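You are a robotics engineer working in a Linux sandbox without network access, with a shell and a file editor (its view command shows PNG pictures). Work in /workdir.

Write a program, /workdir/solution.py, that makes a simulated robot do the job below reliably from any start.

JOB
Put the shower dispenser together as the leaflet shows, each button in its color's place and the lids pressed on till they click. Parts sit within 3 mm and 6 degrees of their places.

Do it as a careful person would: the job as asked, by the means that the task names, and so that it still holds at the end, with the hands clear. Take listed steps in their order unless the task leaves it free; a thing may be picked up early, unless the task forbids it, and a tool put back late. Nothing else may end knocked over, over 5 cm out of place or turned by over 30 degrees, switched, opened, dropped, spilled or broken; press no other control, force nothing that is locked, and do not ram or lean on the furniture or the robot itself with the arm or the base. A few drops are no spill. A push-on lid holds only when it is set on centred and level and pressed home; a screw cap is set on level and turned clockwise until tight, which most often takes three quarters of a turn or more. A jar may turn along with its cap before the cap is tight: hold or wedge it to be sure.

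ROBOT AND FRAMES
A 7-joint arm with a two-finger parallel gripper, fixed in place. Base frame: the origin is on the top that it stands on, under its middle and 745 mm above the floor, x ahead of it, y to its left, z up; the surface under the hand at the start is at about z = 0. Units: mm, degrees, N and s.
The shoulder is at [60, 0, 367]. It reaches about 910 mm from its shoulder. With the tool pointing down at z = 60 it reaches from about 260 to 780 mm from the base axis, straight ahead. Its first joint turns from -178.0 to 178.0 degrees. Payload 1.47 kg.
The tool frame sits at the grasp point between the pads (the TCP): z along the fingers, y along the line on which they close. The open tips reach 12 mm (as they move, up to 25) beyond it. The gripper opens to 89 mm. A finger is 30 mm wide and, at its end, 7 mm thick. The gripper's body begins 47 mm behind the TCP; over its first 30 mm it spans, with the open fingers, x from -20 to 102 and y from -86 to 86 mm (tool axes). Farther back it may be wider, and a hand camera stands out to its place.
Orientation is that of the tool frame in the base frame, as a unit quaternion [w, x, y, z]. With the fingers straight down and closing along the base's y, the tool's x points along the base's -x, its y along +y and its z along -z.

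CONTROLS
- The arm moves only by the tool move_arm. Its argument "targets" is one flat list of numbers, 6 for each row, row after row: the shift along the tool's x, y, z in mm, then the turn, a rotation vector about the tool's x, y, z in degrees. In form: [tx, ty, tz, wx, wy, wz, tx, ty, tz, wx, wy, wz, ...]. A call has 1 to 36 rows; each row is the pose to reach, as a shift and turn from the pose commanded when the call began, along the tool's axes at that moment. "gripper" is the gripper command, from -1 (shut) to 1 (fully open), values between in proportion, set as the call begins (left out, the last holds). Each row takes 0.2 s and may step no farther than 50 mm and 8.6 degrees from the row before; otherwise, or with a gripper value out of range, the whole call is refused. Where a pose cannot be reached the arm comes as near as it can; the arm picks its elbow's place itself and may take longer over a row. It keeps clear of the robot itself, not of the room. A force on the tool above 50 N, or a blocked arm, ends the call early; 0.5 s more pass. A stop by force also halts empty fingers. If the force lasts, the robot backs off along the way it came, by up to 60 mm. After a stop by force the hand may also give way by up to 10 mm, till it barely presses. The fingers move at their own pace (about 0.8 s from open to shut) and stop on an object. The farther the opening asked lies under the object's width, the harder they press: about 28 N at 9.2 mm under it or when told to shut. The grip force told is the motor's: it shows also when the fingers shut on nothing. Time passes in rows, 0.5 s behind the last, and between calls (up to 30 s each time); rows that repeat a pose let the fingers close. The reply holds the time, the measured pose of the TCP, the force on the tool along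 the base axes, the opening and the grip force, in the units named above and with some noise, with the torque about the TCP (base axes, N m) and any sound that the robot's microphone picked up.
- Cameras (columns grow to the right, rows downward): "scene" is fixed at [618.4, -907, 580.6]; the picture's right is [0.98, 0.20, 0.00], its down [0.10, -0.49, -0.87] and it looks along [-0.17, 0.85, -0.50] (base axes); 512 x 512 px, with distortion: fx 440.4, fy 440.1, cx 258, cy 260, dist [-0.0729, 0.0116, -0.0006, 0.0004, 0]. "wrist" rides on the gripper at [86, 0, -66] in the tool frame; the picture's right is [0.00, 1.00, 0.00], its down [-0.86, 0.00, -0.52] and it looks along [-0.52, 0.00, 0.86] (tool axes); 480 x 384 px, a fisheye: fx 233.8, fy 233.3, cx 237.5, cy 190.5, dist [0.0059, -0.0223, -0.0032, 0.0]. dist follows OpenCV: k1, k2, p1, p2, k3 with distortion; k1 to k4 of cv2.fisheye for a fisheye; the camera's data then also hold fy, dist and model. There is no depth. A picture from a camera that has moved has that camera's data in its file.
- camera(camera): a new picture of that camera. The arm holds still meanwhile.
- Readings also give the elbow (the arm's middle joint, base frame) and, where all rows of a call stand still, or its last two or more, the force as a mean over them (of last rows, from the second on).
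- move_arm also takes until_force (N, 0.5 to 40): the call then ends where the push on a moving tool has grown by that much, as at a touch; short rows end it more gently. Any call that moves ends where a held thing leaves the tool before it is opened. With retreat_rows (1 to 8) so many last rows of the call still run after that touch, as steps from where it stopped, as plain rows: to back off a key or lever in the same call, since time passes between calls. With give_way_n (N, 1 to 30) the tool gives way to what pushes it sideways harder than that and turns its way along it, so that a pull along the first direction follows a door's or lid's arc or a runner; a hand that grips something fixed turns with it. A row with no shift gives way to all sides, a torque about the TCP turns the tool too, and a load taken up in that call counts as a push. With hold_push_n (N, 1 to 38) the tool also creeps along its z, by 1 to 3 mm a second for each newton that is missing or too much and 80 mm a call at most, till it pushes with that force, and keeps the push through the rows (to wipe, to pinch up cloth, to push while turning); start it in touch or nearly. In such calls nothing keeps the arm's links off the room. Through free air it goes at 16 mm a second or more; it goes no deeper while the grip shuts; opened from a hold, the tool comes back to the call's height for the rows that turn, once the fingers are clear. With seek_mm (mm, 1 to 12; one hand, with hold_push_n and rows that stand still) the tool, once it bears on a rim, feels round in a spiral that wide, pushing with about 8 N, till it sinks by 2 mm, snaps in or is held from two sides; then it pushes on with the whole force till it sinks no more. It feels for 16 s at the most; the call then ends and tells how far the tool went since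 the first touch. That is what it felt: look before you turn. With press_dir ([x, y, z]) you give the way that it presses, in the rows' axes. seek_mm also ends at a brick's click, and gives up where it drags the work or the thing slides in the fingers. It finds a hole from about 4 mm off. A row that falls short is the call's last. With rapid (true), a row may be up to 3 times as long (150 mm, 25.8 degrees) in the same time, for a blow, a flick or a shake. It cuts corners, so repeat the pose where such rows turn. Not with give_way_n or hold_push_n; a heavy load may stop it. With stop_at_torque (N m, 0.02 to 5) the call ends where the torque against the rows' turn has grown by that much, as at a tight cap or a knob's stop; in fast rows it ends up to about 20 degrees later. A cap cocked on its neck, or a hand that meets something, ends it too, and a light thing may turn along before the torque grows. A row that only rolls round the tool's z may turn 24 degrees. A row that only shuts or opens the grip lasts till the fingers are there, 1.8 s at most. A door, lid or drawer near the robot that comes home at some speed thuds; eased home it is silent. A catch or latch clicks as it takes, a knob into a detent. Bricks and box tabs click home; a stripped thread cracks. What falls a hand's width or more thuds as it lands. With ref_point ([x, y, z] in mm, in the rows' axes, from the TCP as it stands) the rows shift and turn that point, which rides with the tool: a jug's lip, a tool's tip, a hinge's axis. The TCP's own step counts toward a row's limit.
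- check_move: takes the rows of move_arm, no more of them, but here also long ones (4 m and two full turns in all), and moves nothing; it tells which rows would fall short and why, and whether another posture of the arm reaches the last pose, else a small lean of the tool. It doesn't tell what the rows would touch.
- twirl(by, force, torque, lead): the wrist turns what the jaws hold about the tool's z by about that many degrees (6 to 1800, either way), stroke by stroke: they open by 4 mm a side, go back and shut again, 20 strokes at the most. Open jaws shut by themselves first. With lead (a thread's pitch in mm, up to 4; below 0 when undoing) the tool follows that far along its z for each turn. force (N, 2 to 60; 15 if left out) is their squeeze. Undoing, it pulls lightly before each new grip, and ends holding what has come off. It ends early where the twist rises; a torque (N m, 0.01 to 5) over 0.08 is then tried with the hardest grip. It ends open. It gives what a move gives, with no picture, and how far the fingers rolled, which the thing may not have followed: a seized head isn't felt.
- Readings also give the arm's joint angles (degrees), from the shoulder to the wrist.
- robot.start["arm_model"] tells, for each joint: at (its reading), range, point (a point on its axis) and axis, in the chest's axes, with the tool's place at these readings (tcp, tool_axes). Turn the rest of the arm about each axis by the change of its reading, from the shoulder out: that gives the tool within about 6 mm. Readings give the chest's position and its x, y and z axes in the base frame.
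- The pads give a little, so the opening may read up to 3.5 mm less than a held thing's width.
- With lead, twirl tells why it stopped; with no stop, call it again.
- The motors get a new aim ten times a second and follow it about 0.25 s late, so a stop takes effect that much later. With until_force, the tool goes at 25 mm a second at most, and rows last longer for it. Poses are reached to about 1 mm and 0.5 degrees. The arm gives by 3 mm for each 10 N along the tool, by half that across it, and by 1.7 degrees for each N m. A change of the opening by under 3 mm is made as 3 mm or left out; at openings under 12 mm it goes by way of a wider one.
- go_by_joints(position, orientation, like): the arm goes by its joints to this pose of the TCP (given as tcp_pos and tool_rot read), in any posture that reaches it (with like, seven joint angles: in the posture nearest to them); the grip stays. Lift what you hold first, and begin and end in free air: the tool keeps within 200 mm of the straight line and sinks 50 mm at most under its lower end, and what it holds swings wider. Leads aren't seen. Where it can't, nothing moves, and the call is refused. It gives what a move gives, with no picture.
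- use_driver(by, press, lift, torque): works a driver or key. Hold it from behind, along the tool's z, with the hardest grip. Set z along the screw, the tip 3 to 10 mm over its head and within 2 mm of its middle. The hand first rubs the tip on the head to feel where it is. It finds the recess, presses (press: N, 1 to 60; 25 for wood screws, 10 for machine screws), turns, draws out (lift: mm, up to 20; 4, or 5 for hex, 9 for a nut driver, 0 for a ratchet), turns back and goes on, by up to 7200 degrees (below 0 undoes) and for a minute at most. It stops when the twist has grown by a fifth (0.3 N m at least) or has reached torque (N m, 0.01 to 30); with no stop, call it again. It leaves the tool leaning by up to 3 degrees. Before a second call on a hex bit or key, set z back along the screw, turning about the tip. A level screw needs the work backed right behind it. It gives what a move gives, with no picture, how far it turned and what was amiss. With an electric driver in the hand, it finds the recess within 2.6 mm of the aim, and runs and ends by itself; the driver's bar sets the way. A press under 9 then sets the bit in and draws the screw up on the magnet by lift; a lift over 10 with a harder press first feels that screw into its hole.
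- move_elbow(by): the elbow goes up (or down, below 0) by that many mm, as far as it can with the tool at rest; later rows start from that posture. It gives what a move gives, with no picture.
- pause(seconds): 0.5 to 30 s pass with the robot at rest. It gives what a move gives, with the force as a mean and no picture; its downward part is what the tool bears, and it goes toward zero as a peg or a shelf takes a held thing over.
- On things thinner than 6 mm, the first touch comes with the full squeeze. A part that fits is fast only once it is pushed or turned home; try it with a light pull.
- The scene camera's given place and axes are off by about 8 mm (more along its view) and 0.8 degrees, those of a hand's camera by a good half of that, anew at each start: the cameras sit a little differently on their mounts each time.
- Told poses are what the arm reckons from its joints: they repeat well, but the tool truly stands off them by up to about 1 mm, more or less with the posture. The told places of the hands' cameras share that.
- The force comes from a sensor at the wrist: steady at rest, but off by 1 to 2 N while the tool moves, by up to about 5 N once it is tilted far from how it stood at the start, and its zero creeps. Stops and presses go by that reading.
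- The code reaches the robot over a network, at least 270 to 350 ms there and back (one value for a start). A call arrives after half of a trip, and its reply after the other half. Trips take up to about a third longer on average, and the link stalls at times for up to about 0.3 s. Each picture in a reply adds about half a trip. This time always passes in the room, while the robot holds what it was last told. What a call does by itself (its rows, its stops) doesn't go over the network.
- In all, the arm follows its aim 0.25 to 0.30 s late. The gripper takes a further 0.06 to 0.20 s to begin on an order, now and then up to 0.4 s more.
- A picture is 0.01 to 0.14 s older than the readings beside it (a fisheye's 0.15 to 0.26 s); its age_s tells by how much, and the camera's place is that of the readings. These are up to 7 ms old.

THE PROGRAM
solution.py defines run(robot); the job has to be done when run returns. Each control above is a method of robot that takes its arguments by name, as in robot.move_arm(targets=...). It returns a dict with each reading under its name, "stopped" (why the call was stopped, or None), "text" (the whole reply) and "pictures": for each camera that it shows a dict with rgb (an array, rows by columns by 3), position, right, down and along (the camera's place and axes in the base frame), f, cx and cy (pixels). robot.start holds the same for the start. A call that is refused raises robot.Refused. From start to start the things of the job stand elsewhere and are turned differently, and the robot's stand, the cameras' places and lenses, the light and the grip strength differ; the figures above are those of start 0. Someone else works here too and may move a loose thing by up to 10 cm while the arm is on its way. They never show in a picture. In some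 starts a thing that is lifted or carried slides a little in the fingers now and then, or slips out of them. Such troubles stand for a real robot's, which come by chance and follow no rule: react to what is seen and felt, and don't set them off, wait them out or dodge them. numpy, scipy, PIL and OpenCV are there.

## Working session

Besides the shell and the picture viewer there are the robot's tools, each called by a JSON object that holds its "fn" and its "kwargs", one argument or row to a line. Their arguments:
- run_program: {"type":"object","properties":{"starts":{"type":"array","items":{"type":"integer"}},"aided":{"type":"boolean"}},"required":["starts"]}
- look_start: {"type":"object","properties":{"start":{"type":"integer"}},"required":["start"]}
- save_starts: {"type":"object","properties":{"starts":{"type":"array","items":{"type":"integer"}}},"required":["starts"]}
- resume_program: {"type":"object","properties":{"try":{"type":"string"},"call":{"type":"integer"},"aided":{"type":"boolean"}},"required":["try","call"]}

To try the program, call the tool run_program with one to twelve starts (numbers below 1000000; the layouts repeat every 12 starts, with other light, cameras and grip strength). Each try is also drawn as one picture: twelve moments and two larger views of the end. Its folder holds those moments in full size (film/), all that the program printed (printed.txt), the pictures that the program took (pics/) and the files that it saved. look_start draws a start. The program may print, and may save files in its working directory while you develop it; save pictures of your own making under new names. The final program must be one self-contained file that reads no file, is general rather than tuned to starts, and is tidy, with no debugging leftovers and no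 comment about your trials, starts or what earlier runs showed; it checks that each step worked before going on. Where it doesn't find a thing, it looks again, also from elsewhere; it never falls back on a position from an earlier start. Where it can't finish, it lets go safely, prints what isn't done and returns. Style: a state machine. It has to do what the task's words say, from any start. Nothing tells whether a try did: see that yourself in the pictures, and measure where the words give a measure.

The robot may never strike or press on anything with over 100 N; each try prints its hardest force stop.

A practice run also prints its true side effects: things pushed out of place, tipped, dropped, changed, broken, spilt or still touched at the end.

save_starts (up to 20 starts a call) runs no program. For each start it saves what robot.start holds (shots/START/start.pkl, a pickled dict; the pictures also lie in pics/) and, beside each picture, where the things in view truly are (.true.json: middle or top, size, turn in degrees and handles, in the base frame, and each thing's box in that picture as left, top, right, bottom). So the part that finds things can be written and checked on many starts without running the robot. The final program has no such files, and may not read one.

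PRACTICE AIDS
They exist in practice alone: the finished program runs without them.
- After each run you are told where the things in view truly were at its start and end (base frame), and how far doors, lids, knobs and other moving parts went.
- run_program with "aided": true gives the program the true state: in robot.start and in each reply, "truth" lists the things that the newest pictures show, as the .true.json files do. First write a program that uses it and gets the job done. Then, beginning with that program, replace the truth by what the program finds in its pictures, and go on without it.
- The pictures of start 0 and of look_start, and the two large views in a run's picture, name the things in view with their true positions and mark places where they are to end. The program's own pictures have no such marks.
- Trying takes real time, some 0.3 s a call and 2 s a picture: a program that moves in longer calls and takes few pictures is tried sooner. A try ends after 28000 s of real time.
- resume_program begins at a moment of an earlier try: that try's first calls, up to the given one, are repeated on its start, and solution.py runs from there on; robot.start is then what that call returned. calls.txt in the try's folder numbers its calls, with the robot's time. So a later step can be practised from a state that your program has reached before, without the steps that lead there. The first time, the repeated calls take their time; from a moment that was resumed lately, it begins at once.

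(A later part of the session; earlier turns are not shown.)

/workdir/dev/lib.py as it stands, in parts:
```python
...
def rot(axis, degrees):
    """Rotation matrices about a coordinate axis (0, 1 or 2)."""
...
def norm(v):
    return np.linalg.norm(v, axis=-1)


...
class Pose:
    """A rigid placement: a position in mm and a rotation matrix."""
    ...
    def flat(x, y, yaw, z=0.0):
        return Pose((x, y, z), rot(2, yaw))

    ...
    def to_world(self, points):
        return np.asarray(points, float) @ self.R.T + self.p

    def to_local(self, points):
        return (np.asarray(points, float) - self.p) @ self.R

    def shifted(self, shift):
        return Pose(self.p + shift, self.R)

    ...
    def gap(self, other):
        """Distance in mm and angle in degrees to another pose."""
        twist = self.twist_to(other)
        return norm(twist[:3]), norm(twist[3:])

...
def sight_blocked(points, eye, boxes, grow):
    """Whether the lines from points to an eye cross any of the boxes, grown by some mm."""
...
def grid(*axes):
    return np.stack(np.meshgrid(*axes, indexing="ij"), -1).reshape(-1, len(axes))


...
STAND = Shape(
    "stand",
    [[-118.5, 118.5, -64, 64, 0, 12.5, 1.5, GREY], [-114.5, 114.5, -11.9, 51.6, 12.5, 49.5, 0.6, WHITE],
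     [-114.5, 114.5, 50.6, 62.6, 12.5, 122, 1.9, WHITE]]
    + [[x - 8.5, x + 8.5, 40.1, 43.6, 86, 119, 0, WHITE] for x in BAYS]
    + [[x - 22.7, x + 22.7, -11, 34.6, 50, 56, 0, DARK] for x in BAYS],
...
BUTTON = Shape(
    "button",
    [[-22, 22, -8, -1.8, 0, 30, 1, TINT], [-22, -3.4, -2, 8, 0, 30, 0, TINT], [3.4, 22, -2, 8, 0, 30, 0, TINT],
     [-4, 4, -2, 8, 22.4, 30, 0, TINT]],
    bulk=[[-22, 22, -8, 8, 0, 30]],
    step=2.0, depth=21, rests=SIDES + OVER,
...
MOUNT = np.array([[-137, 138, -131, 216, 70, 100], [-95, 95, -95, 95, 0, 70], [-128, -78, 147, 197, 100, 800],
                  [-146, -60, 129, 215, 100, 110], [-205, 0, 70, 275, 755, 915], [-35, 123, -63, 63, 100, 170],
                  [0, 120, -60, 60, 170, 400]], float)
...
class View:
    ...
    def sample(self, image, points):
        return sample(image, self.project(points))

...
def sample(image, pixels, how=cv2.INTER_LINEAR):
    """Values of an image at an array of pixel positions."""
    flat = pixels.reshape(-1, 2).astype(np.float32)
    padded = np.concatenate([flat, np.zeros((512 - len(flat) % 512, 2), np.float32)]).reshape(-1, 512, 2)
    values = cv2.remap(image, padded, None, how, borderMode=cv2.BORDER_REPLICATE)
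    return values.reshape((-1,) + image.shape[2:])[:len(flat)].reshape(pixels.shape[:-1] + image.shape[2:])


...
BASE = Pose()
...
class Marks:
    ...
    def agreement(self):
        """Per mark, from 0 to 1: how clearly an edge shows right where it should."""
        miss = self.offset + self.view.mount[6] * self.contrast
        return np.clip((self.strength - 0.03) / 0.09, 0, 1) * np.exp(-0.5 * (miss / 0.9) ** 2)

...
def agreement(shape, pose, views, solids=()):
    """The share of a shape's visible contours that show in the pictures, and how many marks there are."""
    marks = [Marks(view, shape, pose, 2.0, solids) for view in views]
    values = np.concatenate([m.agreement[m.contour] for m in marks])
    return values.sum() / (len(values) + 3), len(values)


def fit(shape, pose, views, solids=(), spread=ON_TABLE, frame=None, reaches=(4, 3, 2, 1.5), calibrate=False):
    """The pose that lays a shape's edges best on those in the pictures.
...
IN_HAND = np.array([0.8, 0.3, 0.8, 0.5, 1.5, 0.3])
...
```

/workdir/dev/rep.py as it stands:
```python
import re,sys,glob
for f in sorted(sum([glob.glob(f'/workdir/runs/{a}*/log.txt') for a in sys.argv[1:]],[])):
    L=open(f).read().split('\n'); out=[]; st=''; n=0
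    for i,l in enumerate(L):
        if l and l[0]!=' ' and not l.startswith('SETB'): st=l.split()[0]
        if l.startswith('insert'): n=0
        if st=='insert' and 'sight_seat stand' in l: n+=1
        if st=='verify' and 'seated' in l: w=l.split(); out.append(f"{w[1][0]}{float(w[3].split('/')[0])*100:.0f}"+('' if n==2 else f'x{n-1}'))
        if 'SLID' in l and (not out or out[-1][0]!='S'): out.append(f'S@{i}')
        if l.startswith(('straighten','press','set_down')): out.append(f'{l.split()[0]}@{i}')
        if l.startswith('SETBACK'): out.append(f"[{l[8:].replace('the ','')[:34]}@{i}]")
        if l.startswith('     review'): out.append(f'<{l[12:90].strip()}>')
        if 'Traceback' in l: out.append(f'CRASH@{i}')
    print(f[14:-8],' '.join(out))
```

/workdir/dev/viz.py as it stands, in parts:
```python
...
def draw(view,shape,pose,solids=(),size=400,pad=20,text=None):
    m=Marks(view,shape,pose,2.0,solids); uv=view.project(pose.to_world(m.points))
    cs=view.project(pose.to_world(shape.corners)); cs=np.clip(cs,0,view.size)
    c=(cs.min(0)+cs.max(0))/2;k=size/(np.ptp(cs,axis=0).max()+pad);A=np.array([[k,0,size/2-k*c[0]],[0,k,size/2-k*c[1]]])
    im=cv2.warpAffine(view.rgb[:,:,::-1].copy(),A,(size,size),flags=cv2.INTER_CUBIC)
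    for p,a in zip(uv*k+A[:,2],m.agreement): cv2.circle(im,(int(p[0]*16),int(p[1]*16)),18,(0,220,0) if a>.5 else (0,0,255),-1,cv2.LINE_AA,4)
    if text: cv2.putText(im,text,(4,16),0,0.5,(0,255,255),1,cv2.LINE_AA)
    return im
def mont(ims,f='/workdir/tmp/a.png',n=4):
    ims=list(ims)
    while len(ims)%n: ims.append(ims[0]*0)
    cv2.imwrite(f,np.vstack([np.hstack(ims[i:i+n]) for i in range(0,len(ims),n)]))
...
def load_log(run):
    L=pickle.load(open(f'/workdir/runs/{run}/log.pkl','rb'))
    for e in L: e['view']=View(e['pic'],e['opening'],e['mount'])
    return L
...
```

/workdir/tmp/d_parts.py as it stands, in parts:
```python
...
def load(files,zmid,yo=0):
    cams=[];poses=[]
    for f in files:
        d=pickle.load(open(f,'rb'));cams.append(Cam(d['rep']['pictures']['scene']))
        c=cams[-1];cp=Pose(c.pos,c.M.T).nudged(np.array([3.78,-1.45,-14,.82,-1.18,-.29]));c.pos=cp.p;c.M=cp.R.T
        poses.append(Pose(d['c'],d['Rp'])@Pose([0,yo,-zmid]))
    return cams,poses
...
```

```bash
cd /workdir && cat src/j_scene.py src/h_find.py
```

```text
# ---------------------------------------------------------------- what is where

ON_STAND = np.array([1.5, 1.5, 2.0, 1.0, 1.0, 2.0])
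ASTRAY = np.array([4.0, 4.0, 4.0, 6.0, 6.0, 8.0])


class Seat:
    """A part's place on the stand. The part first meets its guides `entry` mm above it.

    It is brought there at the height `hover`, aimed `lead` mm in front of it, pushed home with
    `press` N at most, and lowered no farther than to `stop` mm above it."""

    def __init__(self, shape, bay, y, z, entry, hover, lead, press, stop):
        self.shape, self.bay = shape, bay
        self.entry, self.hover, self.lead, self.press, self.stop = entry, hover, lead, press, stop
        self.local = Pose((BAYS[bay], y, z))
        self.hue = None
        self.filled = self.clicked = False

    def tipped(self, angle):
        """The part's pose on the stand when the pump of its bay tips forward."""
        hinge = Pose((BAYS[self.bay], SEAT_Y - 20, SEAT_Z))
        return hinge @ Pose(R=rot(0, angle)) @ hinge.inv() @ self.local

    def strays(self):
        """Poses on the stand in which the part may have come to rest beside its place."""
        if self.shape is BUTTON:
            return [self.tipped(angle) for angle in (15, 26, 37, 48)] + [self.local.shifted(self.entry * Z)]
        yaws = (0, 22, 45, -22) if self.shape is LID else (0, 15, -15)
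        poses = [self.local @ Pose.flat(x, y, yaw, min(self.entry, 8)) for x, y, yaw in grid([0, -8, 8], [0, -8, 8], yaws)]
        if self.shape is PUMP:
            nose_down = Pose((0, 21, PLATE_Z + 54.5), rot(0, 90))
            poses += [Pose.flat(BAYS[self.bay] + x, -38 - abs(yaw) / 4, yaw) @ nose_down
                      for x, yaw in grid([0, -6, 6], range(-36, 37, 12))]
        return poses + [self.local.shifted(self.entry * Z)]

    def takes(self, part, seats):
        if part.shape is not self.shape or part.hue is None:
            return part.shape is self.shape
        coloured = [seat for seat in seats if seat.hue is not None]
        return self is max(coloured, key=lambda seat: seat.hue @ part.hue, default=None)

    def __str__(self):
        return f"{('left', 'middle', 'right')[self.bay]} {self.shape.name}"


class Scene:
    """The table, the stand with its seats in the leaflet's order, the leaflet and the loose parts.

    `failed` lists tool poses that have led nowhere, and `handled` the shapes that have been picked up."""

    def __init__(self):
        self.table = TableMap()
        self.views = []
        self.stand = self.leaflet = None
        self.loose = []
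        self.failed = []
        self.handled = set()
        self.seats = [Seat(shape, bay, *place) for shape, *place in (
            (PUMP, SEAT_Y, SEAT_Z, 6.0, 140.0, 0.2, 6.0, -5.0),
            (BUTTON, SEAT_Y - 47.1, SEAT_Z + 6.6, 22.7, 135.0, 1.4, 1.5, 0.4),
            (CHAMBER, SEAT_Y, SEAT_Z + 34, 36.0, 185.0, 0.0, 8.0, -5.0),
            (LID, SEAT_Y, SEAT_Z + 117.2, 6.8, 215.0, 0.0, 26.0, -5.0)) for bay in range(3)]

    @property
    def easel(self):
        return self.leaflet @ LEAFLET_ON_EASEL.inv()

    def built(self):
        return [(self.stand @ seat.local, seat.shape.bulk) for seat in self.seats if seat.filled]

    def fixtures(self):
        solids = [(BASE, MOUNT)]
        if self.leaflet:
            solids += [(self.leaflet, LEAFLET.bulk), (self.easel, EASEL)]
        return solids + ([(self.stand, STAND.bulk), *self.built()] if self.stand else [])

    def others(self, part=None):
        return [(other.pose, other.shape.bulk) for other in self.loose if other is not part]

    def around_part(self, part=None):
        """What hides a loose part, or shows beside it."""
        return self.screens() if part and part.level else self.fixtures() + self.others(part) + [self.table.surround()]

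    def obstacles(self, without=None, floor=1.0, margin=1.5):
        """Everything but one loose part; until the leaflet and the stand are found, all under their height."""
        solids = [(BASE, GROUND, floor if self.leaflet and self.stand else 290.0)]
        solids += [(pose, boxes, margin) for pose, boxes in self.fixtures() + self.others(without)]
        return Obstacles(solids + [(self.table.frame, self.table.walls(), 0.0)])

    def seats_for(self, part):
        return [seat for seat in self.seats if not seat.filled and seat.takes(part, self.seats)]

    def unmoved(self, shape, pose, least):
        """Whether the stand or the leaflet has been found, and no picture tells against its pose."""
        if not pose:
            return False
        solids = [(BASE, MOUNT)] + (self.built() if self.stand else [])
        views = [view for view in self.views if view.sees(pose.to_world(shape.corners), solids).mean() > 0.6]
        return not views or agreement(shape, fit(shape, pose, views, solids), views, solids)[0] > least

    def refit_stand(self, views):
        stand = fit(STAND, self.stand, views, [(BASE, MOUNT), *self.built()], FLAT)
        if agreement(STAND, stand, views, [(BASE, MOUNT), *self.built()])[0] < 0.4:
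            raise Setback("the stand is not where it was seen", around(self.stand.p))
        self.stand = stand

    def screens(self, without=None):
        """What hides things on the stand."""
        return [(BASE, MOUNT), (self.stand, STAND.boxes[:3])] + [
            (self.stand @ seat.local, seat.shape.boxes) for seat in self.seats if seat.filled and seat is not without]

    def shows(self, seat, pose, views):
        """How well pictures show the part of a seat at some pose, from 0 to 1. A lid has to hide what is under it."""
        share = agreement(seat.shape, pose, views, self.screens(seat))[0]
        if seat.shape is LID:
            top = pose.to_world(grid(np.linspace(-19, 19, 9), np.linspace(-19, 19, 9), [21]))
            unevenness = [view.sample(view.chroma, top[seen])[:, 2].std() for view in views
                          if (seen := view.sees(top, self.screens(seat))).mean() > 0.5]
            share -= 1.5 * np.clip(np.mean(unevenness or [0]) - 0.1, 0, 0.2)
        return share

    def seated(self, seat, views):
        """How well pictures show a part sitting in a seat."""
        target = self.stand @ seat.local
        pose = fit(seat.shape, target, views, self.screens(seat), spread=ON_STAND, frame=target)
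        distance, angle = target.gap(oriented(seat.shape, pose, views, self.screens(seat), 7.0))
        spigot = 0.08 * detail(PUMP, pose, views, self.screens(seat)) if seat.shape is PUMP else 0
        return (self.shows(seat, pose, views) + spigot) * (distance < 4 and angle < 5)

    def occupant(self, seat, views):
        """How well pictures show the part of a seat there, and that part if it lies beside its place."""
        best = (self.seated(seat, views), None)
        least = max(best[0] + 0.1, 0.47)
        for pose in [self.stand @ local for local in seat.strays() if best[0] < 0.5]:
            pose = fit(seat.shape, pose, views, self.screens(seat), spread=ASTRAY, frame=pose, reaches=(6, 4, 3, 2, 1.5))
            pose = oriented(seat.shape, pose, views, self.screens(seat), 7.0)
            share = self.shows(seat, pose, views)
            if share > max(least, best[0]) and max((self.stand @ seat.local).gap(pose)) > 4:
                best = share, Part(seat.shape, pose, SEAT_Z, seat)
        return best

    def review(self, views):
        """Brings up to date which seats are filled and what lies astray on the stand, from the top down."""
        self.loose = [part for part in self.loose if not part.level]
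        for shape in reversed(KIT):
            covers = [seat for seat in self.seats if seat.filled and seat.shape in (BUTTON, CHAMBER)]
            covers += [part.seat for part in self.loose if part.seat]
            free = []
            for seat in (seat for seat in self.seats if seat.shape is shape):
                if shape is PUMP and any(cover.bay == seat.bay for cover in covers):
                    seat.filled = True
                elif seat.filled:
                    self.enter(seat, *self.occupant(seat, views), least=0.38)
                elif shape in self.handled:
                    free.append(seat)
            sought = sum(seat.shape is shape for seat in self.missing())
            found = [(seat, *self.occupant(seat, views)) for seat in free if sought]
            for trial in sorted(found, key=lambda trial: -trial[1])[:sought]:
                self.enter(*trial, least=0.47)
        if not any(part.level for part in self.loose) and any(seat.shape is BUTTON for seat in self.missing()):
            self.search_plate(views)

    def enter(self, seat, share, stray, least):
        seat.filled = not stray and share > least
        seat.clicked &= seat.filled
        self.loose += [stray] if stray else []

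    def search_plate(self, views):
        """Looks for a button that has fallen onto the plate in front of the pumps."""
        spots = self.stand.to_world(grid(np.arange(-116, 117, 4), np.arange(-62, -15, 4), [PLATE_Z]))
        seen = np.array([view.sees(spots + 8 * Z, self.screens()) for view in views])
        vivid = (seen * [view.sample(view.vivid, spots + 8 * Z) for view in views]).sum(0) / (seen.sum(0) + 1)
        part = vivid.max() > 0.4 and recognise(spots[vivid.argmax()], views, self.screens(), [BUTTON])
        if part and any(seat.takes(part, self.seats) for seat in self.missing()):
            self.loose.append(part)

    def step(self):
        """The shape that the leaflet's current step is about, or None when all is in place."""
        return next((seat.shape for seat in self.seats if not seat.filled), None)

    def missing(self):
        """The free seats for which no part is known to lie anywhere."""
        free = [seat for seat in self.seats if not seat.filled]
        for part in self.loose:
            taken = next((seat for seat in free if seat.takes(part, self.seats)), None)
            free = [seat for seat in free if seat is not taken]
        return free

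    def add(self, view):
        self.views.append(view)
        self.table.add(view, self.fixtures())

    def redraw(self, mount):
        self.table.forget()
        for view in self.views:
            view.set_mount(mount)
            self.table.add(view, self.fixtures())

    def footprint(self, pose, boxes, margin):
        near = np.flatnonzero(norm(self.table.points - pose.p) < 400)
        heights = np.array([[0, 0, 0], [0, 0, 15], [0, 0, 30]])
        covered = np.zeros(len(self.table.points), bool)
        covered[near] = box_distance(pose.to_local(self.table.points[near, None] + heights), boxes).min(1) < margin
        return covered

    def find_leaflet(self):
        self.leaflet, free = None, np.ones(len(self.table.points), bool)
        pose = self.table.match([-205, 205, 0, 130], [-235, 235, -30, 60], free) @ LEAFLET_ON_EASEL
        pose = fit(LEAFLET, pose, self.views, self.fixtures(), reaches=(10, 8, 6, 4, 3, 2))
        self.leaflet = pose if agreement(LEAFLET, pose, self.views, self.fixtures())[0] > 0.3 else None
        return self.leaflet

    def find_stand(self, calibrate):
        """Finds the stand in the overviews, either way round."""
        self.stand, mount = None, self.views[0].mount
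        free = ~self.footprint(self.easel, np.array([[-215, 215, 0, 300, 0, 10.0]]), 5)
        rough, best = self.table.match([-120, 120, -65, 65], [-140, 140, -85, 85], free), (0.35, None, mount)
        for yaw in (0, 180):
            pose = rough @ Pose.flat(0, 0, yaw)
            for _ in range(2):
                pose = fit(STAND, pose, self.views, self.fixtures(), FLAT, reaches=WIDE_REACHES, calibrate=calibrate)
            built = [(pose @ seat.local, seat.shape.bulk) for seat in self.seats if seat.filled]
            share = agreement(STAND, pose, self.views, self.fixtures() + built)[0]
            best = max(best, (share, pose, self.views[0].mount), key=lambda trial: trial[0])
            for view in self.views:
                view.set_mount(mount)
        _, self.stand, mount = best
        self.redraw(mount)
        return self.stand

    def read_leaflet(self, views):
        """Takes the buttons' colours, from left to right, from the leaflet's plan view."""
        bars = [self.leaflet.to_world(grid(x + np.linspace(-14, 14, 15), [0], np.linspace(34, 54, 11))) for x in PLAN_BARS]
        solids = [solid for solid in self.fixtures() if solid[1] is not EASEL and solid[0] is not self.leaflet]
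        views = [view for view in views if view.sees(np.vstack(bars), solids).all()
                 and unit(self.leaflet.to_local(view.eye))[1] < -0.3]
        for view in sorted(views, key=lambda view: norm(view.eye - bars[1][0])):
            hues = [hue([(view, bar)]) for bar in bars]
            if all(h is not None for h in hues) and all(a @ b < 0.8 for a, b in itertools.combinations(hues, 2)):
                for seat in self.seats:
                    seat.hue = hues[seat.bay] if seat.shape is BUTTON else None
                return True
        return False

    def find_parts(self, focus, radius):
        """Makes out the loose parts anew around a focus, and wherever else the top is covered by something unknown."""
        table = self.table
        cells = [norm(table.points - part.spot).argmin() for part in self.loose]
        self.loose = [part for part, cell in zip(self.loose, cells) if part.level or not table.looks[cell]
                      or table.covered[cell] > 0.5 and (norm(part.spot - focus) > radius or table.looks[cell] < 2)]
        inset, covered = table.inset(table.points), table.covered > 0.5
        surest_first = covered & (inset > 50), covered, (table.suspect > 0.5) & (table.looks > 2)
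        unknown = (table.looks > 0) & (inset > 12)
        unknown &= ~self.footprint(self.stand, STAND.bulk[:1], 8) & ~self.footprint(self.easel, EASEL[:1], 8)
        for pose, boxes in self.others():
            unknown &= ~self.footprint(pose, boxes, 14)
        for _ in range(30):
            thickness = next((depth for cells in surest_first if (depth := table.thickness(unknown & cells)).max() >= 1), None)
            if thickness is None or not self.missing():
                break
            spot = table.points[thickness.argmax()] * [1, 1, 0]
            solids = self.around_part()
            part = recognise(spot, clearest(self.views, spot, solids, 3), solids)
            unknown &= norm(table.points - spot) > 18
            before = self.missing()
            if part and self.obstacles(floor=-50).clearance(part.pose.p[None], part.pose.R[None], part.shape.bulk)[0] > -6:
                self.loose.append(part)
                unknown &= ~self.footprint(part.pose, part.shape.bulk, 14)
                if self.missing() == before:
                    self.loose.pop()


# ---------------------------------------------------------------- finding things

KIT = (PUMP, BUTTON, CHAMBER, LID)


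def clearest(views, point, solids, count):
    """The pictures that show a point on the table from nearest by."""
    square = point + grid([-25, 25], [-25, 25], [15])
    showing = [view for view in views if view.sees(square, solids).mean() > 0.7]
    return sorted(showing, key=lambda view: norm((view.eye - point) * [1.5, 1.5, 1]))[:count]


class Patch:
    """A picture laid flat around a spot on the table, to try silhouettes on."""

    CELL, SIZE, SLIDE = 1.5, 200, 16

    def __init__(self, view, spot, solids):
        self.eye, self.spot, self.level = view.eye, spot, spot[2] + 20
        axis = (np.arange(self.SIZE) - self.SIZE / 2) * self.CELL
        points = grid(axis, axis, [self.level]) + [*spot[:2], 0]
        behind = points + (points - self.eye) * 18 / (self.eye[2] - self.level)
        seen = view.sees(behind[::2], solids, grow=0.5).repeat(2)
        foreign, vivid = view.sample(view.foreign, points), view.sample(view.vivid, points)
        self.evidence = [(np.where(seen, value - 0.6, -0.03)).astype(np.float32).reshape(self.SIZE, -1)
                         for value in (foreign - vivid, 0.55 * foreign + 0.45 * vivid - 0.35 * (foreign - vivid))]

    def scores(self, shape, pose):
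        """The area in mm^2 that speaks for the shape's silhouette, for small shifts of the pose."""
        corners = pose.to_world(shape.corners)
        flat = self.eye[:2] + (corners - self.eye)[:, :2] * (self.level - self.eye[2]) / (corners[:, 2:] - self.eye[2])
        pixels = np.clip((flat - self.spot[:2]) / self.CELL + self.SIZE / 2, self.SLIDE, self.SIZE - self.SLIDE - 2)
        low, high = pixels.min(0).astype(int), pixels.max(0).astype(int) + 2
        mask = np.zeros(high - low, np.float32)
        for box in ((pixels - low)[:, ::-1] * 16).astype(np.int32).reshape(-1, 8, 2):
            cv2.fillConvexPoly(mask, cv2.convexHull(box), 1.0, cv2.LINE_4, 4)
        (r0, c0), (r1, c1) = low - self.SLIDE, high + self.SLIDE
        return cv2.matchTemplate(self.evidence[shape is BUTTON][r0:r1, c0:c1], mask, cv2.TM_CCORR) * self.CELL ** 2


def guesses(patches, shape, rest):
    """The best poses of a shape in one of its rests, one for each quarter turn, with their scores."""
    found, spot = [], patches[0].spot
    for yaw in range(0, 360 // (shape.symmetry if rest == 0 else 1), 10):
        pose = shape.resting(rest, spot, yaw)
        scores = sum(patch.scores(shape, pose) for patch in patches) / len(patches)
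        shift = (np.array(np.unravel_index(scores.argmax(), scores.shape)) - Patch.SLIDE) * Patch.CELL
        found.append((float(scores.max()), pose.shifted([*shift, 0])))
    best = int(np.argmax([score for score, _ in found]))
    quarters = [[found[(best + quarter + k) % len(found)] for k in (-1, 0, 1)] for quarter in range(0, len(found), 9)]
    return [max(quarter, key=lambda guess: guess[0]) for quarter in quarters]


def hue(pairs):
    """The direction of the strong colour at some points, from (view, points) pairs; None if there is none."""
    weights = np.concatenate([view.sample(view.vivid, points) for view, points in pairs])
    chroma = np.concatenate([view.sample(view.chroma, points)[:, :2] for view, points in pairs])
    return unit(weights @ (chroma - [0.15, 0])) if weights.mean() > 0.1 else None


def detail(shape, pose, views, solids=()):
    """How well a shape's signs show as they should, per picture; below 0 if they speak against the pose."""
    total = 0.0
    for view, (normal, line, aside, stands_out) in itertools.product(views, shape.signs):
        sight = pose.to_local(view.eye) - line.mean(0)
        lines = pose.to_world([line, line + aside, line - aside])
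        if unit(sight) @ normal > 0.25 and view.sees(np.vstack(lines), solids, grow=1.0).all():
            tones = np.log(view.sample(view.smooth, lines) + 8).mean(1)
            contrast = np.clip((norm(tones[1:] - tones[0]).min() - 0.32) / 0.12, -1, 1)
            total += (contrast if stands_out else -contrast) * min(unit(sight) @ normal * 400 / norm(sight), 1)
    return total / len(views)


def oriented(shape, pose, views, solids, margin):
    """A pose, or that quarter turn of it for which the shape's keys show more clearly by some margin."""
    def clearness(turned):
        marks = [Marks(view, shape, turned, 2.0, solids) for view in views]
        return np.mean([(m.agreement[shape.on_key[m.index]] - 0.3).sum() for m in marks]) + margin * (turned is pose)

    return max([pose] + [pose @ Pose.flat(0, 0, yaw) for yaw in (90, 180, 270)], key=clearness)


class Part:
    """A loose part on a surface at some `level`; `seat` is set if it lies astray close to that seat."""

    def __init__(self, shape, pose, level=0.0, seat=None):
        self.shape, self.pose, self.level, self.seat = shape, pose, level, seat
        self.hue = seat and seat.hue
        self.examined = level > 0

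    @property
    def spot(self):
        return np.array([*self.pose.to_world(self.shape.middle)[:2], self.level])


def recognise(spot, views, solids, shapes=KIT):
    """The part that lies near a spot on a level surface, or None."""
    if not views:
        return None
    patches = [Patch(view, spot, solids) for view in views]
    square = spot + grid(np.linspace(-20, 20, 9), np.linspace(-20, 20, 9), [10])
    vivid = np.mean([view.sample(view.vivid, square) for view in views])
    shapes = [shape for shape in shapes if (vivid > 0.02 if shape is BUTTON else vivid < 0.25)]
    trials = [(score * (1.0 if rest == 0 else 0.9), shape, rest, pose) for shape in shapes
              for rest in range(len(shape.rests)) for score, pose in guesses(patches, shape, rest)]
    trials.sort(key=lambda trial: -trial[0])
    best = (0.0, None)
    for _, shape, rest, pose in [trial for trial in trials[:12] if trial[0] > max(0.7 * trials[0][0], 100)]:
        pose = fit(shape, pose, views, solids, reaches=(3, 2, 1.5))
        area = np.mean([patch.scores(shape, pose)[Patch.SLIDE, Patch.SLIDE] for patch in patches])
        share = agreement(shape, pose, views, solids)[0]
        merit = area * (1.0 + share + 0.2 * detail(shape, pose, views, solids)) * (1.0 if rest == 0 else 0.9)
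        if share > 0.35 and area > 0.1 * shape.radius ** 2 and merit > best[0]:
            best = merit, Part(shape, pose, spot[2])
    part = best[1]
    if part and part.shape is BUTTON:
        inside = part.pose.to_world(grid(np.linspace(-18, 18, 7), [-4, 4], [6, 15, 24]))
        part.hue = hue([(view, inside) for view in views])
        return None if part.hue is None else part
    if part:
        part.pose = fit(part.shape, oriented(part.shape, part.pose, views, solids, 3.0), views, solids, reaches=(2, 1.5))
    return part
```

```bash
cd /workdir && python3 dev/rep.py 045 044; ls runs | tail -30
```

```text
044_start57 set_down@62 p72 p79 p80 <xxx......... []> b84 b90x3 b95 <xxxxxx...... []> c84 c85 c83 <xxxxxxxxx... []> l81 l91 set_down@831 l90 <xxxxxxxxxxxx []>
044_start58 p81 [pump is not where it was seen@118] <..x......... []> p78 p77 <xxx......... []> b84 set_down@377 b90 b93 <xxxxxx...... []> S@558 c80 c74 c80 <xxxxxxxxx... []> l83 l72 set_down@875 l88 <xxxxxxxxxxxx []>
044_start59 p58 p62 [pump is not where it was seen@174] set_down@230 p72 <xxx......... []> b88 b94 b85 <xxxxxx...... []> c70 c77 c81 <xxxxxxxxx... []> l87 l90 set_down@886 l88 <xxxxxxxxxxxx []>
044_start60 set_down@67 p72 p61 set_down@210 S@248 p71 <xxx......... []> S@315 b79 b85 b95 <xxxxxx...... []> c78 c71 c74 <xxxxxxxxx... []> S@733 l88 l87 l87 <xxxxxxxxxxxx []>
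044_start61 p73 p67 set_down@169 p69 <xxx......... []> b59x4 b86 S@458 b91 <xxxxxx...... []> c79 c81 S@657 c85 <xxxxxxxxx... []> l72 l68 l71 <xxxxxxxxxxxx []>
044_start62 p55 p61 p69 <xxx......... []> b78 b86 b94 <xxxxxx...... []> c67 c76 c90 <xxxxxxxxx... []> l88 l85 l88 <xxxxxxxxxxxx []>
045_start63 p81 p80 set_down@174 p77 <xxx......... []> b90 b95 b83x4 <xxxxxx...... []> c83 c73 c83 <xxxxxxxxx... []> [lid is not where it was seen@728] <xxxxxxxxx... []> l90 l88 set_down@902 l90 <xxxxxxxxxxxx []>
045_start64 p71 [pump is not where it was seen@109] <..x......... []> p74x3 p76 <xxx......... []> b71 b94 [button is not where it was seen@427] [button is not where it was seen@449] [button is not where it was seen@472] [button is not where it was seen@499] b86 <xxxxxx...... []> c84 c73 c74 <xxxxxxxxx... []> l85 set_down@876 l90 l87 <xxxxxxxxxxxx []>
045_start65 [pump slipped out of fingers@78] <............ []> set_down@131 p75 p81 p88 <xxx......... []> b95 [fingers did not close on button@405] <xxx..x...... []> b95 S@553 [middle button stopped 14 mm short @655] set_down@671 <xxxx.x...... []> b95x3 <xxxxxx...... []> c82 c67 c70 <xxxxxxxxx... []> l67x2 l70 l83x2 <xxxxxxxxxxxx []>
045_start66 [arm cannot get down to pump this w@55] set_down@78 p68x4 p71x3 p71x4 <xxx......... []> b86 b95 b90 <xxxxxx...... []> c82 c74 c76 <xxxxxxxxx... []> l77 l82 l85 <xxxxxxxxxxxx []>
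045_start67 p77 p64x4 set_down@205 p79 <xxx......... []> b77x4 b92 b91 <xxxxxx...... []> c88 c81 c84 <xxxxxxxxx... []> [lid is not where it was seen@752] l88 set_down@865 l78 l89 <xxxxxxxxxxxx []>
045_start68 p66 p49 p66 <xxx......... []> b81 b93 [button is not where it was seen@381] b75 <xxxxxx...... []> c78 [right chamber does not show in its@532] <x.xxxx..x... []> <x.xxxx..x... []> [no pump was found within reach@623] <x.xxxx..x... []> [no pump was found within reach@696] <x.xxxx..x... []> [no pump was found within reach@771] <x.xxxx..x... []>
035_start10
035_start4
035_start5
035_start8
035_start9
036_start0
037_start0
038_start0
039_start51
039_start52
039_start53
039_start54
039_start55
039_start56
040_start55
041_start55
042_start55
043_start55
044_start57
044_start58
044_start59
044_start60
044_start61
044_start62
045_start63
045_start64
045_start65
045_start66
045_start67
045_start68
```

```bash
cd /workdir && sed -n 95,260p runs/045_start66/log.txt | cut -c1-170; tail -1 runs/045_start66/log.txt
```

```text
   #67 166s go_by_joints  -> [   0.2 -355.7  156. ] F[0.  0.  0.6] w56.0  q [-6, 32, -89, 148, 50, 44, 134]
pick t=166 pump left pump
   #68 167s move_arm {'gripper': 0.25984251968503935} -> [   0.6 -355.6  155.8] F[0.  0.4 0. ] w56.0 
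   #69 look 17 ['pick', 'run']
     locate pump agree 0.83/142 at [   0.  -355.8    0.4] rot [0. 0.] yaw 179.8
   #71 170s move_arm  -> [  -0.3 -356.2   71.8] F[-0.1  0.5  0. ] w56.0 
   #72 look 18 ['pick', 'run']
     locate pump agree 0.84/162 at [   0.1 -355.8    0.5] rot [ 0. -0.] yaw 179.7
   #73 172s move_arm  -> [   0.3 -355.5   65. ] F[0.  0.4 0. ] w56.0 
   #74 174s move_arm {'until_force': 7} -> [  -0.4 -356.    36.2] F[ 0.2  0.2 -0.2] w56.0 
   #75 176s move_arm {'gripper': -1.0} -> [  -0.4 -356.    36.2] F[0.2 0.2 0. ] w40.0 
   #76 178s move_arm  -> [   0.6 -356.   156.9] F[ 0.2  0.1 -0.6] w40.0 
carry t=178 pump left pump
   #77 look 19 ['carry', 'run']
     trial pump agree 0.88/120 at [   0.6 -355.9  121.2] rot [ 0.2 -0.1] yaw 179.9
     held  [ 0.4 -0.1 35.8] [ 0.3  0.1 -0. ]
   #78 184s go_by_joints  -> [ 338.9 -317.3  175.3] F[ 0.3  0.2 -0.4] w40.0  q [28, 26, -76, 136, 38, 44, -79]
insert t=184 pump left pump
   #79 look 20 ['sight_seat', 'insert']
     trial pump agree 0.84/120 at [ 339.3 -317.2  139.9] rot [ 0.2 -0.1] yaw 93.1
     held  [ 0.1 -0.3 35.8] [0.  0.3 0.1]
     sight_seat stand agree 0.79/236 at [ 346.1 -238.5   -0.1] rot [0. 0.] yaw 93.0
   #81 187s move_arm  -> [ 338.3 -316.6  103.4] F[-0.1  0.3 -0.4] w40.0 
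   #82 look 21 ['sight_seat', 'insert']
     trial pump agree 0.85/121 at [ 339.1 -316.9   68. ] rot [-0.2  0.1] yaw 93.2
     held  [ 0.6 -0.1 35.7] [ 0.4  0.1 -0. ]
     sight_seat stand agree 0.77/176 at [ 345.7 -238.4   -0. ] rot [0. 0.] yaw 93.2
   #83 189s move_arm  -> [ 338.6 -317.    94.3] F[ 0.3  0.4 -0.4] w40.0 
   #84 191s move_arm  -> [ 339.4 -317.6   95.3] F[ 0.2  0.4 -0.4] w40.0 
   #85 192s move_arm  -> [ 339.5 -317.6   93.6] F[ 0.1  0.3 -0.3] w40.0 
   #86 194s move_arm  -> [ 339.  -317.8   91.8] F[ 0.3  0.3 -0.4] w40.0 
   #87 195s move_arm  -> [ 339.2 -317.3   90.3] F[ 0.   0.3 -0.6] w40.0 
   #88 197s move_arm  -> [ 338.9 -317.5   89.7] F[-0.7  0.7  1.4] w40.0 
   #89 198s move_arm  -> [ 338.9 -317.4   89.6] F[-1.6  2.1  5.6] w40.0 
   #90 200s move_arm  -> [ 338.8 -317.4   89.5] F[-2.1  3.2  8.7] w40.0 
   #91 201s move_arm  -> [ 338.9 -317.1   93.4] F[ 0.2  0.1 -0.5] w40.0 
   #92 202s move_arm  -> [ 338.7 -316.9  103.5] F[ 0.2  0.5 -0.7] w40.0 
   #93 look 22 ['sight_seat', 'insert']
     trial pump agree 0.82/121 at [ 339.4 -317.2   67.7] rot [-0.2  0.1] yaw 93.2
     held  [ 0.6 -0.1 35.7] [ 0.4  0.1 -0. ]
     sight_seat stand agree 0.77/177 at [ 345.7 -238.5   -0.1] rot [0. 0.] yaw 93.2
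   #94 204s move_arm  -> [ 339.7 -317.1   94.5] F[ 0.1  0.4 -0.4] w40.0 
   #95 206s move_arm  -> [ 339.8 -317.    94.5] F[ 0.3  0.4 -0.4] w40.0 
   #96 207s move_arm  -> [ 340.2 -317.9   93.3] F[ 0.1  0.3 -0.5] w40.0 
   #97 209s move_arm  -> [ 340.2 -317.2   91.9] F[ 0.3  0.2 -0.6] w40.0 
   #98 210s move_arm  -> [ 339.9 -317.4   90.7] F[-0.8  0.3  0.4] w40.0 
   #99 212s move_arm  -> [ 339.6 -318.    90.4] F[-2.3  0.6  3.7] w40.0 
   #100 213s move_arm  -> [ 339.5 -318.    90.3] F[-3.4  1.9  7.9] w40.0 
   #101 215s move_arm  -> [ 339.5 -317.5   93.5] F[ 0.2  0.6 -0.6] w40.0 
   #102 216s move_arm  -> [ 338.7 -316.5  103.9] F[ 0.2  0.4 -0.7] w40.0 
   #103 look 23 ['sight_seat', 'insert']
     trial pump agree 0.83/121 at [ 339.2 -316.4   68.2] rot [ 0.1 -0.3] yaw 93.6
     held  [ 0.6 -0.1 35.7] [ 0.4  0.1 -0. ]
     sight_seat stand agree 0.78/177 at [ 345.6 -238.3   -0.2] rot [0. 0.] yaw 93.2
   #104 218s move_arm  -> [ 338.8 -317.5   94.8] F[ 0.2  0.6 -0.4] w40.0 
   #105 220s move_arm  -> [ 338.7 -317.6   94.7] F[ 0.4  0.6 -0.4] w40.0 
   #106 221s move_arm  -> [ 338.7 -317.5   93.7] F[ 0.6  0.5 -0.3] w40.0 
   #107 223s move_arm  -> [ 338.6 -317.6   91.9] F[ 0.2  0.7 -0.7] w40.0 
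   #108 224s move_arm  -> [ 338.7 -317.3   90.1] F[ 0.2  0.4 -0.6] w40.0 
   #109 226s move_arm  -> [ 338.7 -317.3   89.6] F[-0.2  1.   1.6] w40.0 
   #110 227s move_arm  -> [ 338.6 -317.4   89.5] F[-1.   2.8  5.9] w40.0 
   #111 228s move_arm  -> [ 338.4 -316.9   94.4] F[ 0.2  0.5 -0.7] w40.0 
   #112 230s move_arm  -> [ 339.4 -317.7  103.4] F[ 0.3  0.4 -0.6] w40.0 
   #113 look 24 ['sight_seat', 'insert']
     trial pump agree 0.81/121 at [ 339.9 -317.8   67.6] rot [0. 0.] yaw 93.1
     held  [ 0.6 -0.1 35.7] [ 0.4  0.1 -0. ]
     sight_seat stand agree 0.77/177 at [ 345.7 -238.3   -0.2] rot [0. 0.] yaw 93.2
   #114 232s move_arm  -> [ 337.1 -317.    95.4] F[ 0.2  0.6 -0.6] w40.0 
   #115 233s move_arm  -> [ 337.3 -317.7   94.4] F[ 0.3  0.2 -0.6] w40.0 
   #116 235s move_arm  -> [ 337.4 -317.6   93.3] F[ 0.1  0.3 -0.4] w40.0 
   #117 236s move_arm  -> [ 337.5 -317.5   91.5] F[ 0.2  0.5 -0.5] w40.0 
   #118 238s move_arm  -> [ 337.6 -317.6   90.1] F[ 0.3  0.4 -0.7] w40.0 
   #119 239s move_arm  -> [ 337.5 -317.2   88.8] F[ 0.7  1.  -0.3] w40.0 
   #120 241s move_arm  -> [ 337.6 -317.2   87.2] F[ 0.7  0.5 -0.7] w40.0 
   #121 242s move_arm  -> [ 337.7 -317.3   85.9] F[0.  0.9 1.2] w40.0 
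   #122 244s move_arm  -> [ 337.8 -317.3   85.9] F[-0.8  2.3  5.7] w40.0 
   #123 245s move_arm  -> [ 337.8 -317.3   85.9] F[-0.3  1.3  3.1] w40.0 
   #124 248s move_arm {'gripper': 0.25984251968503935} -> [ 337.8 -317.1   85.1] F[ 0.2  0.3 -0.1] w56.0 
   #125 249s move_arm  -> [ 337.6 -317.2  176.2] F[ 0.2  0.4 -0.4] w56.0 
verify t=249 pump left pump
   #126 look 25 ['verify', 'run']
     seated pump agree 0.68/145 at [ 338.3 -317.5   50.6] rot [-0.1  0.3] yaw 93.0
   state 126
choose t=249 pump left pump
examine t=249 pump left pump
   #127 252s go_by_joints  -> [ 392.1 -270.3  184.1] F[ 0.3  0.1 -0.4] w56.0  q [31, 18, -71, 135, 26, 43, -62]
   #128 254s go_by_joints  -> [312.2 112.7 161.1] F[ 0.4  0.8 -0.4] w56.0  q [66, -19, -48, 161, -17, 41, 35]
   #129 look 26 ['look_from', 'examine']
   #130 257s go_by_joints  -> [249.7 213.3 207.1] F[ 0.7  0.5 -0.2] w56.0  q [53, -20, -1, 158, -7, 49, -33]
   #131 look 27 ['look_from', 'examine']
   state 131
choose t=257 pump left pump
   #132 266s go_by_joints  -> [471.6 291.6 241.9] F[ 0.5  0.4 -0.4] w56.0  q [65, 3, -30, 138, -42, 17, -37]
   #133 267s go_by_joints  -> [484.1 236.  173. ] F[ 0.2  0.8 -0.2] w56.0  q [86, 21, -63, 141, -68, -6, -38]
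   #134 269s go_by_joints  -> [449.2 168.9 177.4] F[0.4 0.8 0. ] w56.0  q [101, 38, -89, 145, -91, -28, -44]
   #135 271s go_by_joints  -> [263.8 111.1 156.1] F[0.2 0.7 0. ] w56.0  q [106, 48, -98, 155, -117, -55, -44]
pick t=271 pump middle pump
   #136 272s move_arm {'gripper': 0.12485939257592804} -> [263.5 112.2 155.6] F[ 0.2  0.5 -0.2] w50.0 
   #137 look 28 ['pick', 'run']
     locate pump agree 0.87/143 at [264.2 111.6   0.4] rot [-0. -0.] yaw -89.7
   #139 275s move_arm  -> [263.6 111.3  72.1] F[ 0.3  0.5 -0.3] w50.0 
   #140 look 29 ['pick', 'run']
     locate pump agree 0.79/162 at [264.2 111.7   0.5] rot [ 0. -0.] yaw -89.9
   #141 277s move_arm  -> [264.  111.6  65.5] F[ 0.4  0.8 -0.1] w50.0 
   #142 279s move_arm {'until_force': 7} -> [263.8 111.8  35.6] F[ 0.4  0.7 -0.3] w50.0 
   #143 281s move_arm {'gripper': -1.0} -> [263.8 111.7  35.8] F[0.4 0.7 0.1] w40.0 
   #144 283s move_arm  -> [263.6 112.2 156.2] F[ 0.3  0.3 -0.7] w40.0 
carry t=283 pump middle pump
   #145 look 30 ['carry', 'run']
     trial pump agree 0.88/121 at [263.9 112.3 121. ] rot [-0.   0.2] yaw -89.9
     held  [-0.3 -0.1 35.5] [-0.2  0.1 -0.1]
   #146 286s go_by_joints  -> [319.  115.7 157.2] F[ 0.3  0.8 -0.5] w40.0  q [103, 43, -97, 153, -111, -47, -43]
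   #147 288s go_by_joints  -> [492.5  11.5 209. ] F[ 0.1  1.  -0.2] w40.0  q [91, 40, -99, 152, -73, -26, -54]
   #148 290s go_by_joints  -> [ 508.8 -188.4  271.1] F[-0.3  1.5  0. ] w40.0  q [79, 38, -100, 150, -38, -4, -60]
   #149 291s go_by_joints  -> [ 431.3 -280.1  174.7] F[ 0.1  1.  -0.9] w40.0  q [52, 43, -76, 150, -13, -1, -54]
   #150 293s go_by_joints  -> [ 351.5 -290.   217.1] F[ 0.2  0.8 -1. ] w40.0  q [64, 33, -96, 148, 16, 29, -71]
   #151 294s go_by_joints  -> [ 334.9 -238.7  175.4] F[-0.2  0.8 -0.4] w40.0  q [57, 30, -95, 147, 44, 45, -77]
insert t=294 pump middle pump
   #152 look 31 ['sight_seat', 'insert']
     trial pump agree 0.83/121 at [ 334.7 -239.4  139.8] rot [ 0.2 -0. ] yaw 93.2
     held  [-0.6 -0.1 35.4] [-0.3  0.1 -0. ]
     sight_seat stand agree 0.73/211 at [ 346.5 -238.9   -0.2] rot [0. 0.] yaw 93.3
   #154 297s move_arm  -> [ 335.  -239.1  103.1] F[ 0.2  0.6 -0.3] w40.0 
   #155 look 32 ['sight_seat', 'insert']
     trial pump agree 0.74/121 at [ 335.  -239.5   68. ] rot [0.  0.1] yaw 93.3
     held  [-0.4 -0.1 35.4] [-0.1  0.  -0.1]
     sight_seat stand agree 0.60/148 at [ 347.2 -238.6    0.4] rot [0. 0.] yaw 93.3
   #156 299s move_arm  -> [ 334.3 -238.8   94.2] F[ 0.5  1.  -0.6] w40.0 
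   #157 301s move_arm  -> [ 335.3 -239.5   94. ] F[ 0.3  0.8 -0.5] w40.0 
   #158 302s move_arm  -> [ 335.3 -239.5   93. ] F[ 0.5  0.8 -0.5] w40.0 
   #159 304s move_arm  -> [ 335.2 -239.5   92. ] F[ 0.4  0.9 -0.3] w40.0 
   #160 305s move_arm  -> [ 335.2 -239.3   89.9] F[ 0.5  0.9 -0.5] w40.0 
   #161 306s move_arm  -> [ 334.9 -239.5   89.4] F[-0.8  0.9  1.2] w40.0 
   #162 308s move_arm  -> [ 334.9 -239.5   89.3] F[-3.   1.4  6.5] w40.0 
   #163 309s move_arm  -> [ 335.8 -238.8   94.1] F[ 0.6  0.9 -0.5] w40.0 
   #164 311s move_arm  -> [ 335.1 -239.7  103.2] F[ 0.3  0.9 -0.6] w40.0 
   #165 look 33 ['sight_seat', 'insert']
     trial pump agree 0.74/121 at [ 334.8 -240.    68. ] rot [0.1 0.1] yaw 93.3
     held  [-0.4 -0.  35.4] [-0.2 -0.  -0.1]
     sight_seat stand agree 0.62/149 at [ 347.4 -238.5    0.3] rot [0. 0.] yaw 93.3
   #166 313s move_arm  -> [ 335.7 -239.1   94.7] F[ 0.8  0.9 -0.4] w40.0 
   #167 314s move_arm  -> [ 337.1 -239.    94.6] F[ 0.4  1.  -0.7] w40.0 
   #168 316s move_arm  -> [ 336.9 -239.2   92.7] F[ 0.4  0.9 -0.4] w40.0 
   #169 317s move_arm  -> [ 337.  -238.8   91.4] F[0.  0.6 0.2] w40.0 
   #170 319s move_arm  -> [ 336.6 -239.    90.9] F[-1.4  0.7  2.3] w40.0 
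   #171 320s move_arm  -> [ 335.7 -239.4   90. ] F[-2.   0.9  4.1] w40.0 
   #172 322s move_arm  -> [ 335.2 -239.5   89.5] F[-4.9  4.  11.3] w40.0 
   #173 323s move_arm  -> [ 336.1 -239.    93.7] F[ 0.4  0.9 -0.8] w40.0 
   #174 324s move_arm  -> [ 335.2 -239.5  103.4] F[ 0.9  1.  -0.9] w40.0 
   #175 look 34 ['sight_seat', 'insert']
     trial pump agree 0.75/121 at [ 335.  -239.4   68.3] rot [0.  0.1] yaw 93.2
     held  [-0.4 -0.  35.4] [-0.2 -0.  -0. ]
     sight_seat stand agree 0.61/148 at [ 347.2 -238.4    0.3] rot [0. 0.] yaw 93.3
   #176 326s move_arm  -> [ 335.5 -239.4   93.9] F[ 0.5  1.  -0.6] w40.0 
   #177 328s move_arm  -> [ 333.9 -239.3   94.8] F[ 0.6  1.1 -0.8] w40.0 
   #178 330s move_arm  -> [ 333.9 -239.3   92.9] F[ 0.6  1.1 -0.6] w40.0 
   #179 331s move_arm  -> [ 334.7 -239.6   91.4] F[ 0.3  0.9 -0.6] w40.0 
   #180 332s move_arm  -> [ 334.5 -239.9   90.2] F[ 0.4  1.  -0.6] w40.0 
   #181 334s move_arm  -> [ 334.6 -239.4   88.2] F[ 0.2  1.3 -0.7] w40.0 
   #182 335s move_arm  -> [ 334.7 -239.2   87.3] F[ 0.2  1.3 -0.5] w40.0 
   #183 337s move_arm  -> [ 334.7 -239.3   85.9] F[0.8 0.9 0. ] w40.0 
   #184 338s move_arm  -> [ 334.7 -239.3   85.8] F[-0.6  2.6  6.7] w40.0 
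   #185 340s move_arm  -> [ 334.7 -239.3   85.9] F[0.5 0.9 0.5] w40.0 
   #186 342s move_arm {'gripper': 0.25984251968503935} -> [ 334.7 -239.3   85.9] F[0.5 1.  0. ] w56.0 
   #187 344s move_arm  -> [ 334.2 -239.1  175.6] F[ 0.5  0.8 -0.2] w56.0 
verify t=344 pump middle pump
mount [2.64, -1.04, 2.7, -0.59, -0.08, -0.71, 0.48]
```

```bash
cd /workdir/dev && cat > t78.py <<'EOF'
from viz import *
import os,re,sys
def fills(view, pose):
    rays = view.tool.to_world(grid(np.linspace(-110, 40, 100), [-7, 7], [65]))
    inside, near = (sight_blocked(pose.to_local(rays), pose.to_local(view.eye), BUTTON.bulk, grow) for grow in (0, 4))
    vivid = view.sample(view.vivid, rays)
    return vivid[inside].sum()/(inside.sum()+1) - vivid[near & ~inside].sum()/((near & ~inside).sum()+1)
out=[]
runs=[r for r in sorted(os.listdir('../runs')) if r[:3] in ('034','039','044','045')][int(sys.argv[1])::2]
for run in runs:
    L=load_log(run)
    for k,e in enumerate(L):
        if not(e['load'] and e['load'][0]=='button') or e['where'][0] not in('carry','sight_seat'): continue
        j=k
        while L[j-1]['load']: j-=1
        v=e['view']; held=Pose(*L[j]['load'][1]); cur=Pose(*e['load'][1])
        if held.gap(cur)[1]>90: held=held@Pose.flat(0,0,180)
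        pads=v.tool@Pose((0,0,12)); solids=[(BASE,MOUNT),(Pose(*e['stand']),STAND.boxes[:3])]
        R=[]
        for slant,slide in [(0,0)]+list(itertools.product((0,-40,40),(2,4,6,8,10,12.5,15))):
            d=v.tool.R@rot(1,slant)@v.tool.R.T@-Z
            p=fit(BUTTON,(v.tool@held).shifted(slide*d),[v],solids,IN_HAND,pads,reaches=(3,2,1.5)); s,c=agreement(BUTTON,p,[v],solids)
            R.append((slant,slide,s,c,fills(v,p),p.p,p.R))
        out.append((run,k,e['n'],R))
pickle.dump(out,open(f'/workdir/tmp/t78_{sys.argv[1]}.pkl','wb'))
EOF
export OMP_NUM_THREADS=1; time (python3 t78.py 0 & python3 t78.py 1; wait)
```

```text
real	0m30.859s
user	0m53.421s
sys	0m1.948s
```

```bash
cd /workdir/dev && cat > t79.py <<'EOF'
from viz import *
O=sum([pickle.load(open(f'/workdir/tmp/t78_{k}.pkl','rb')) for k in (0,1)],[])
def decide(R,colour,slants):
    f=lambda r: r[2]*r[3]*(np.clip(0.5+r[4],0.5,1) if colour else 1)
    shown,count=f(R[0]),R[0][3]
    if count<25: return 'few',R[0]
    c=[r for r in R[1:] if r[0]==0 or slants and shown<slants*count]
    b=max(c,key=f)
    if f(b)>max(1.2*shown+2.5,0.45*b[3]): return 'slid',b
    return ('unclear' if shown<0.3*count else 'ok'),R[0]
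ims=[]
print(len(O))
for run,k,n,R in O:
    a,b=decide(R,0,0),decide(R,1,0.6)
    if a[0]!='ok' or b[0]!='ok':
        print(run,n,f'first {R[0][2]:.2f}/{R[0][3]} c{R[0][4]:.2f}',*[f'| {x[0]} {x[1][0]} {x[1][1]} {x[1][2]:.2f}/{x[1][3]} c{x[1][4]:.2f}' for x in (a,b)], f'd {norm(a[1][5]-b[1][5]):.1f}')
        if norm(a[1][5]-b[1][5])>1 or a[0]!=b[0]:
            v=load_log(run)[k]['view']
            ims+=[draw(v,BUTTON,Pose(*x[1][5:]),size=260,pad=60,text=f'{run[1:3]}_{run[-2:]} {n} {x[0]}') for x in (a,b)]
print(np.percentile([R[0][2] for *_,R in O],[0,2,5,10,25,50]),np.percentile([R[0][4] for *_,R in O],[0,2,5,10,25,50]))
mont(ims,n=6)
EOF
python3 t79.py
```

```text
245
039_start55 181 first 0.68/43 c0.91 | slid 0 15 0.66/58 c0.21 | ok 0 0 0.68/43 c0.91 d 15.5
044_start61 323 first 0.28/65 c0.64 | slid 0 6 0.86/70 c0.96 | slid 0 6 0.86/70 c0.96 d 0.0
044_start61 326 first 0.26/65 c0.59 | slid 0 6 0.84/70 c0.92 | slid 0 6 0.84/70 c0.92 d 0.0
045_start65 370 first 0.46/41 c0.87 | ok 0 0 0.46/41 c0.87 | slid -40 6 0.63/43 c0.88 d 5.8
045_start65 373 first 0.46/41 c0.84 | ok 0 0 0.46/41 c0.84 | slid -40 6 0.61/43 c0.97 d 5.8
045_start65 380 first 0.47/41 c0.84 | slid 0 10 0.59/48 c0.25 | ok 0 0 0.47/41 c0.84 d 9.6
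045_start65 392 first 0.46/41 c0.85 | slid 0 10 0.54/48 c0.25 | slid -40 8 0.87/44 c0.97 d 7.5
045_start65 404 first 0.01/41 c0.47 | slid 0 12.5 0.51/51 c0.21 | slid -40 10 0.91/48 c0.96 d 8.8
045_start65 416 first 0.00/41 c0.48 | slid 0 12.5 0.46/51 c0.18 | slid -40 12.5 0.90/48 c0.90 d 9.4
045_start65 428 first 0.01/41 c0.48 | slid 0 12.5 0.49/51 c0.18 | slid -40 12.5 0.90/49 c0.90 d 9.0
045_start65 440 first 0.01/41 c0.48 | slid 0 12.5 0.47/51 c0.18 | slid -40 12.5 0.90/49 c0.90 d 9.4
045_start65 452 first 0.02/41 c0.48 | unclear 0 0 0.02/41 c0.48 | slid -40 12.5 0.90/49 c0.90 d 12.6
034_start44 270 first 0.62/45 c0.93 | slid 0 4 0.84/46 c0.95 | slid 0 4 0.84/46 c0.95 d 0.0
034_start44 273 first 0.54/45 c0.86 | slid 0 6 0.79/47 c0.84 | slid 0 6 0.79/47 c0.84 d 0.0
039_start52 329 first 0.09/41 c0.40 | slid 0 10 0.94/49 c0.91 | slid 0 10 0.94/49 c0.91 d 0.0
039_start52 332 first 0.56/41 c0.31 | slid 0 10 0.92/50 c0.93 | slid 0 10 0.92/50 c0.93 d 0.0
044_start60 217 first 0.02/42 c0.28 | slid 0 6 0.91/48 c0.83 | slid 0 6 0.91/48 c0.83 d 0.0
044_start60 220 first 0.16/43 c0.56 | slid 0 6 0.82/48 c0.81 | slid 0 6 0.82/48 c0.81 d 0.0
[0.   0.02 0.47 0.69 0.82 0.87] [0.14 0.42 0.52 0.66 0.83 0.89]
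```

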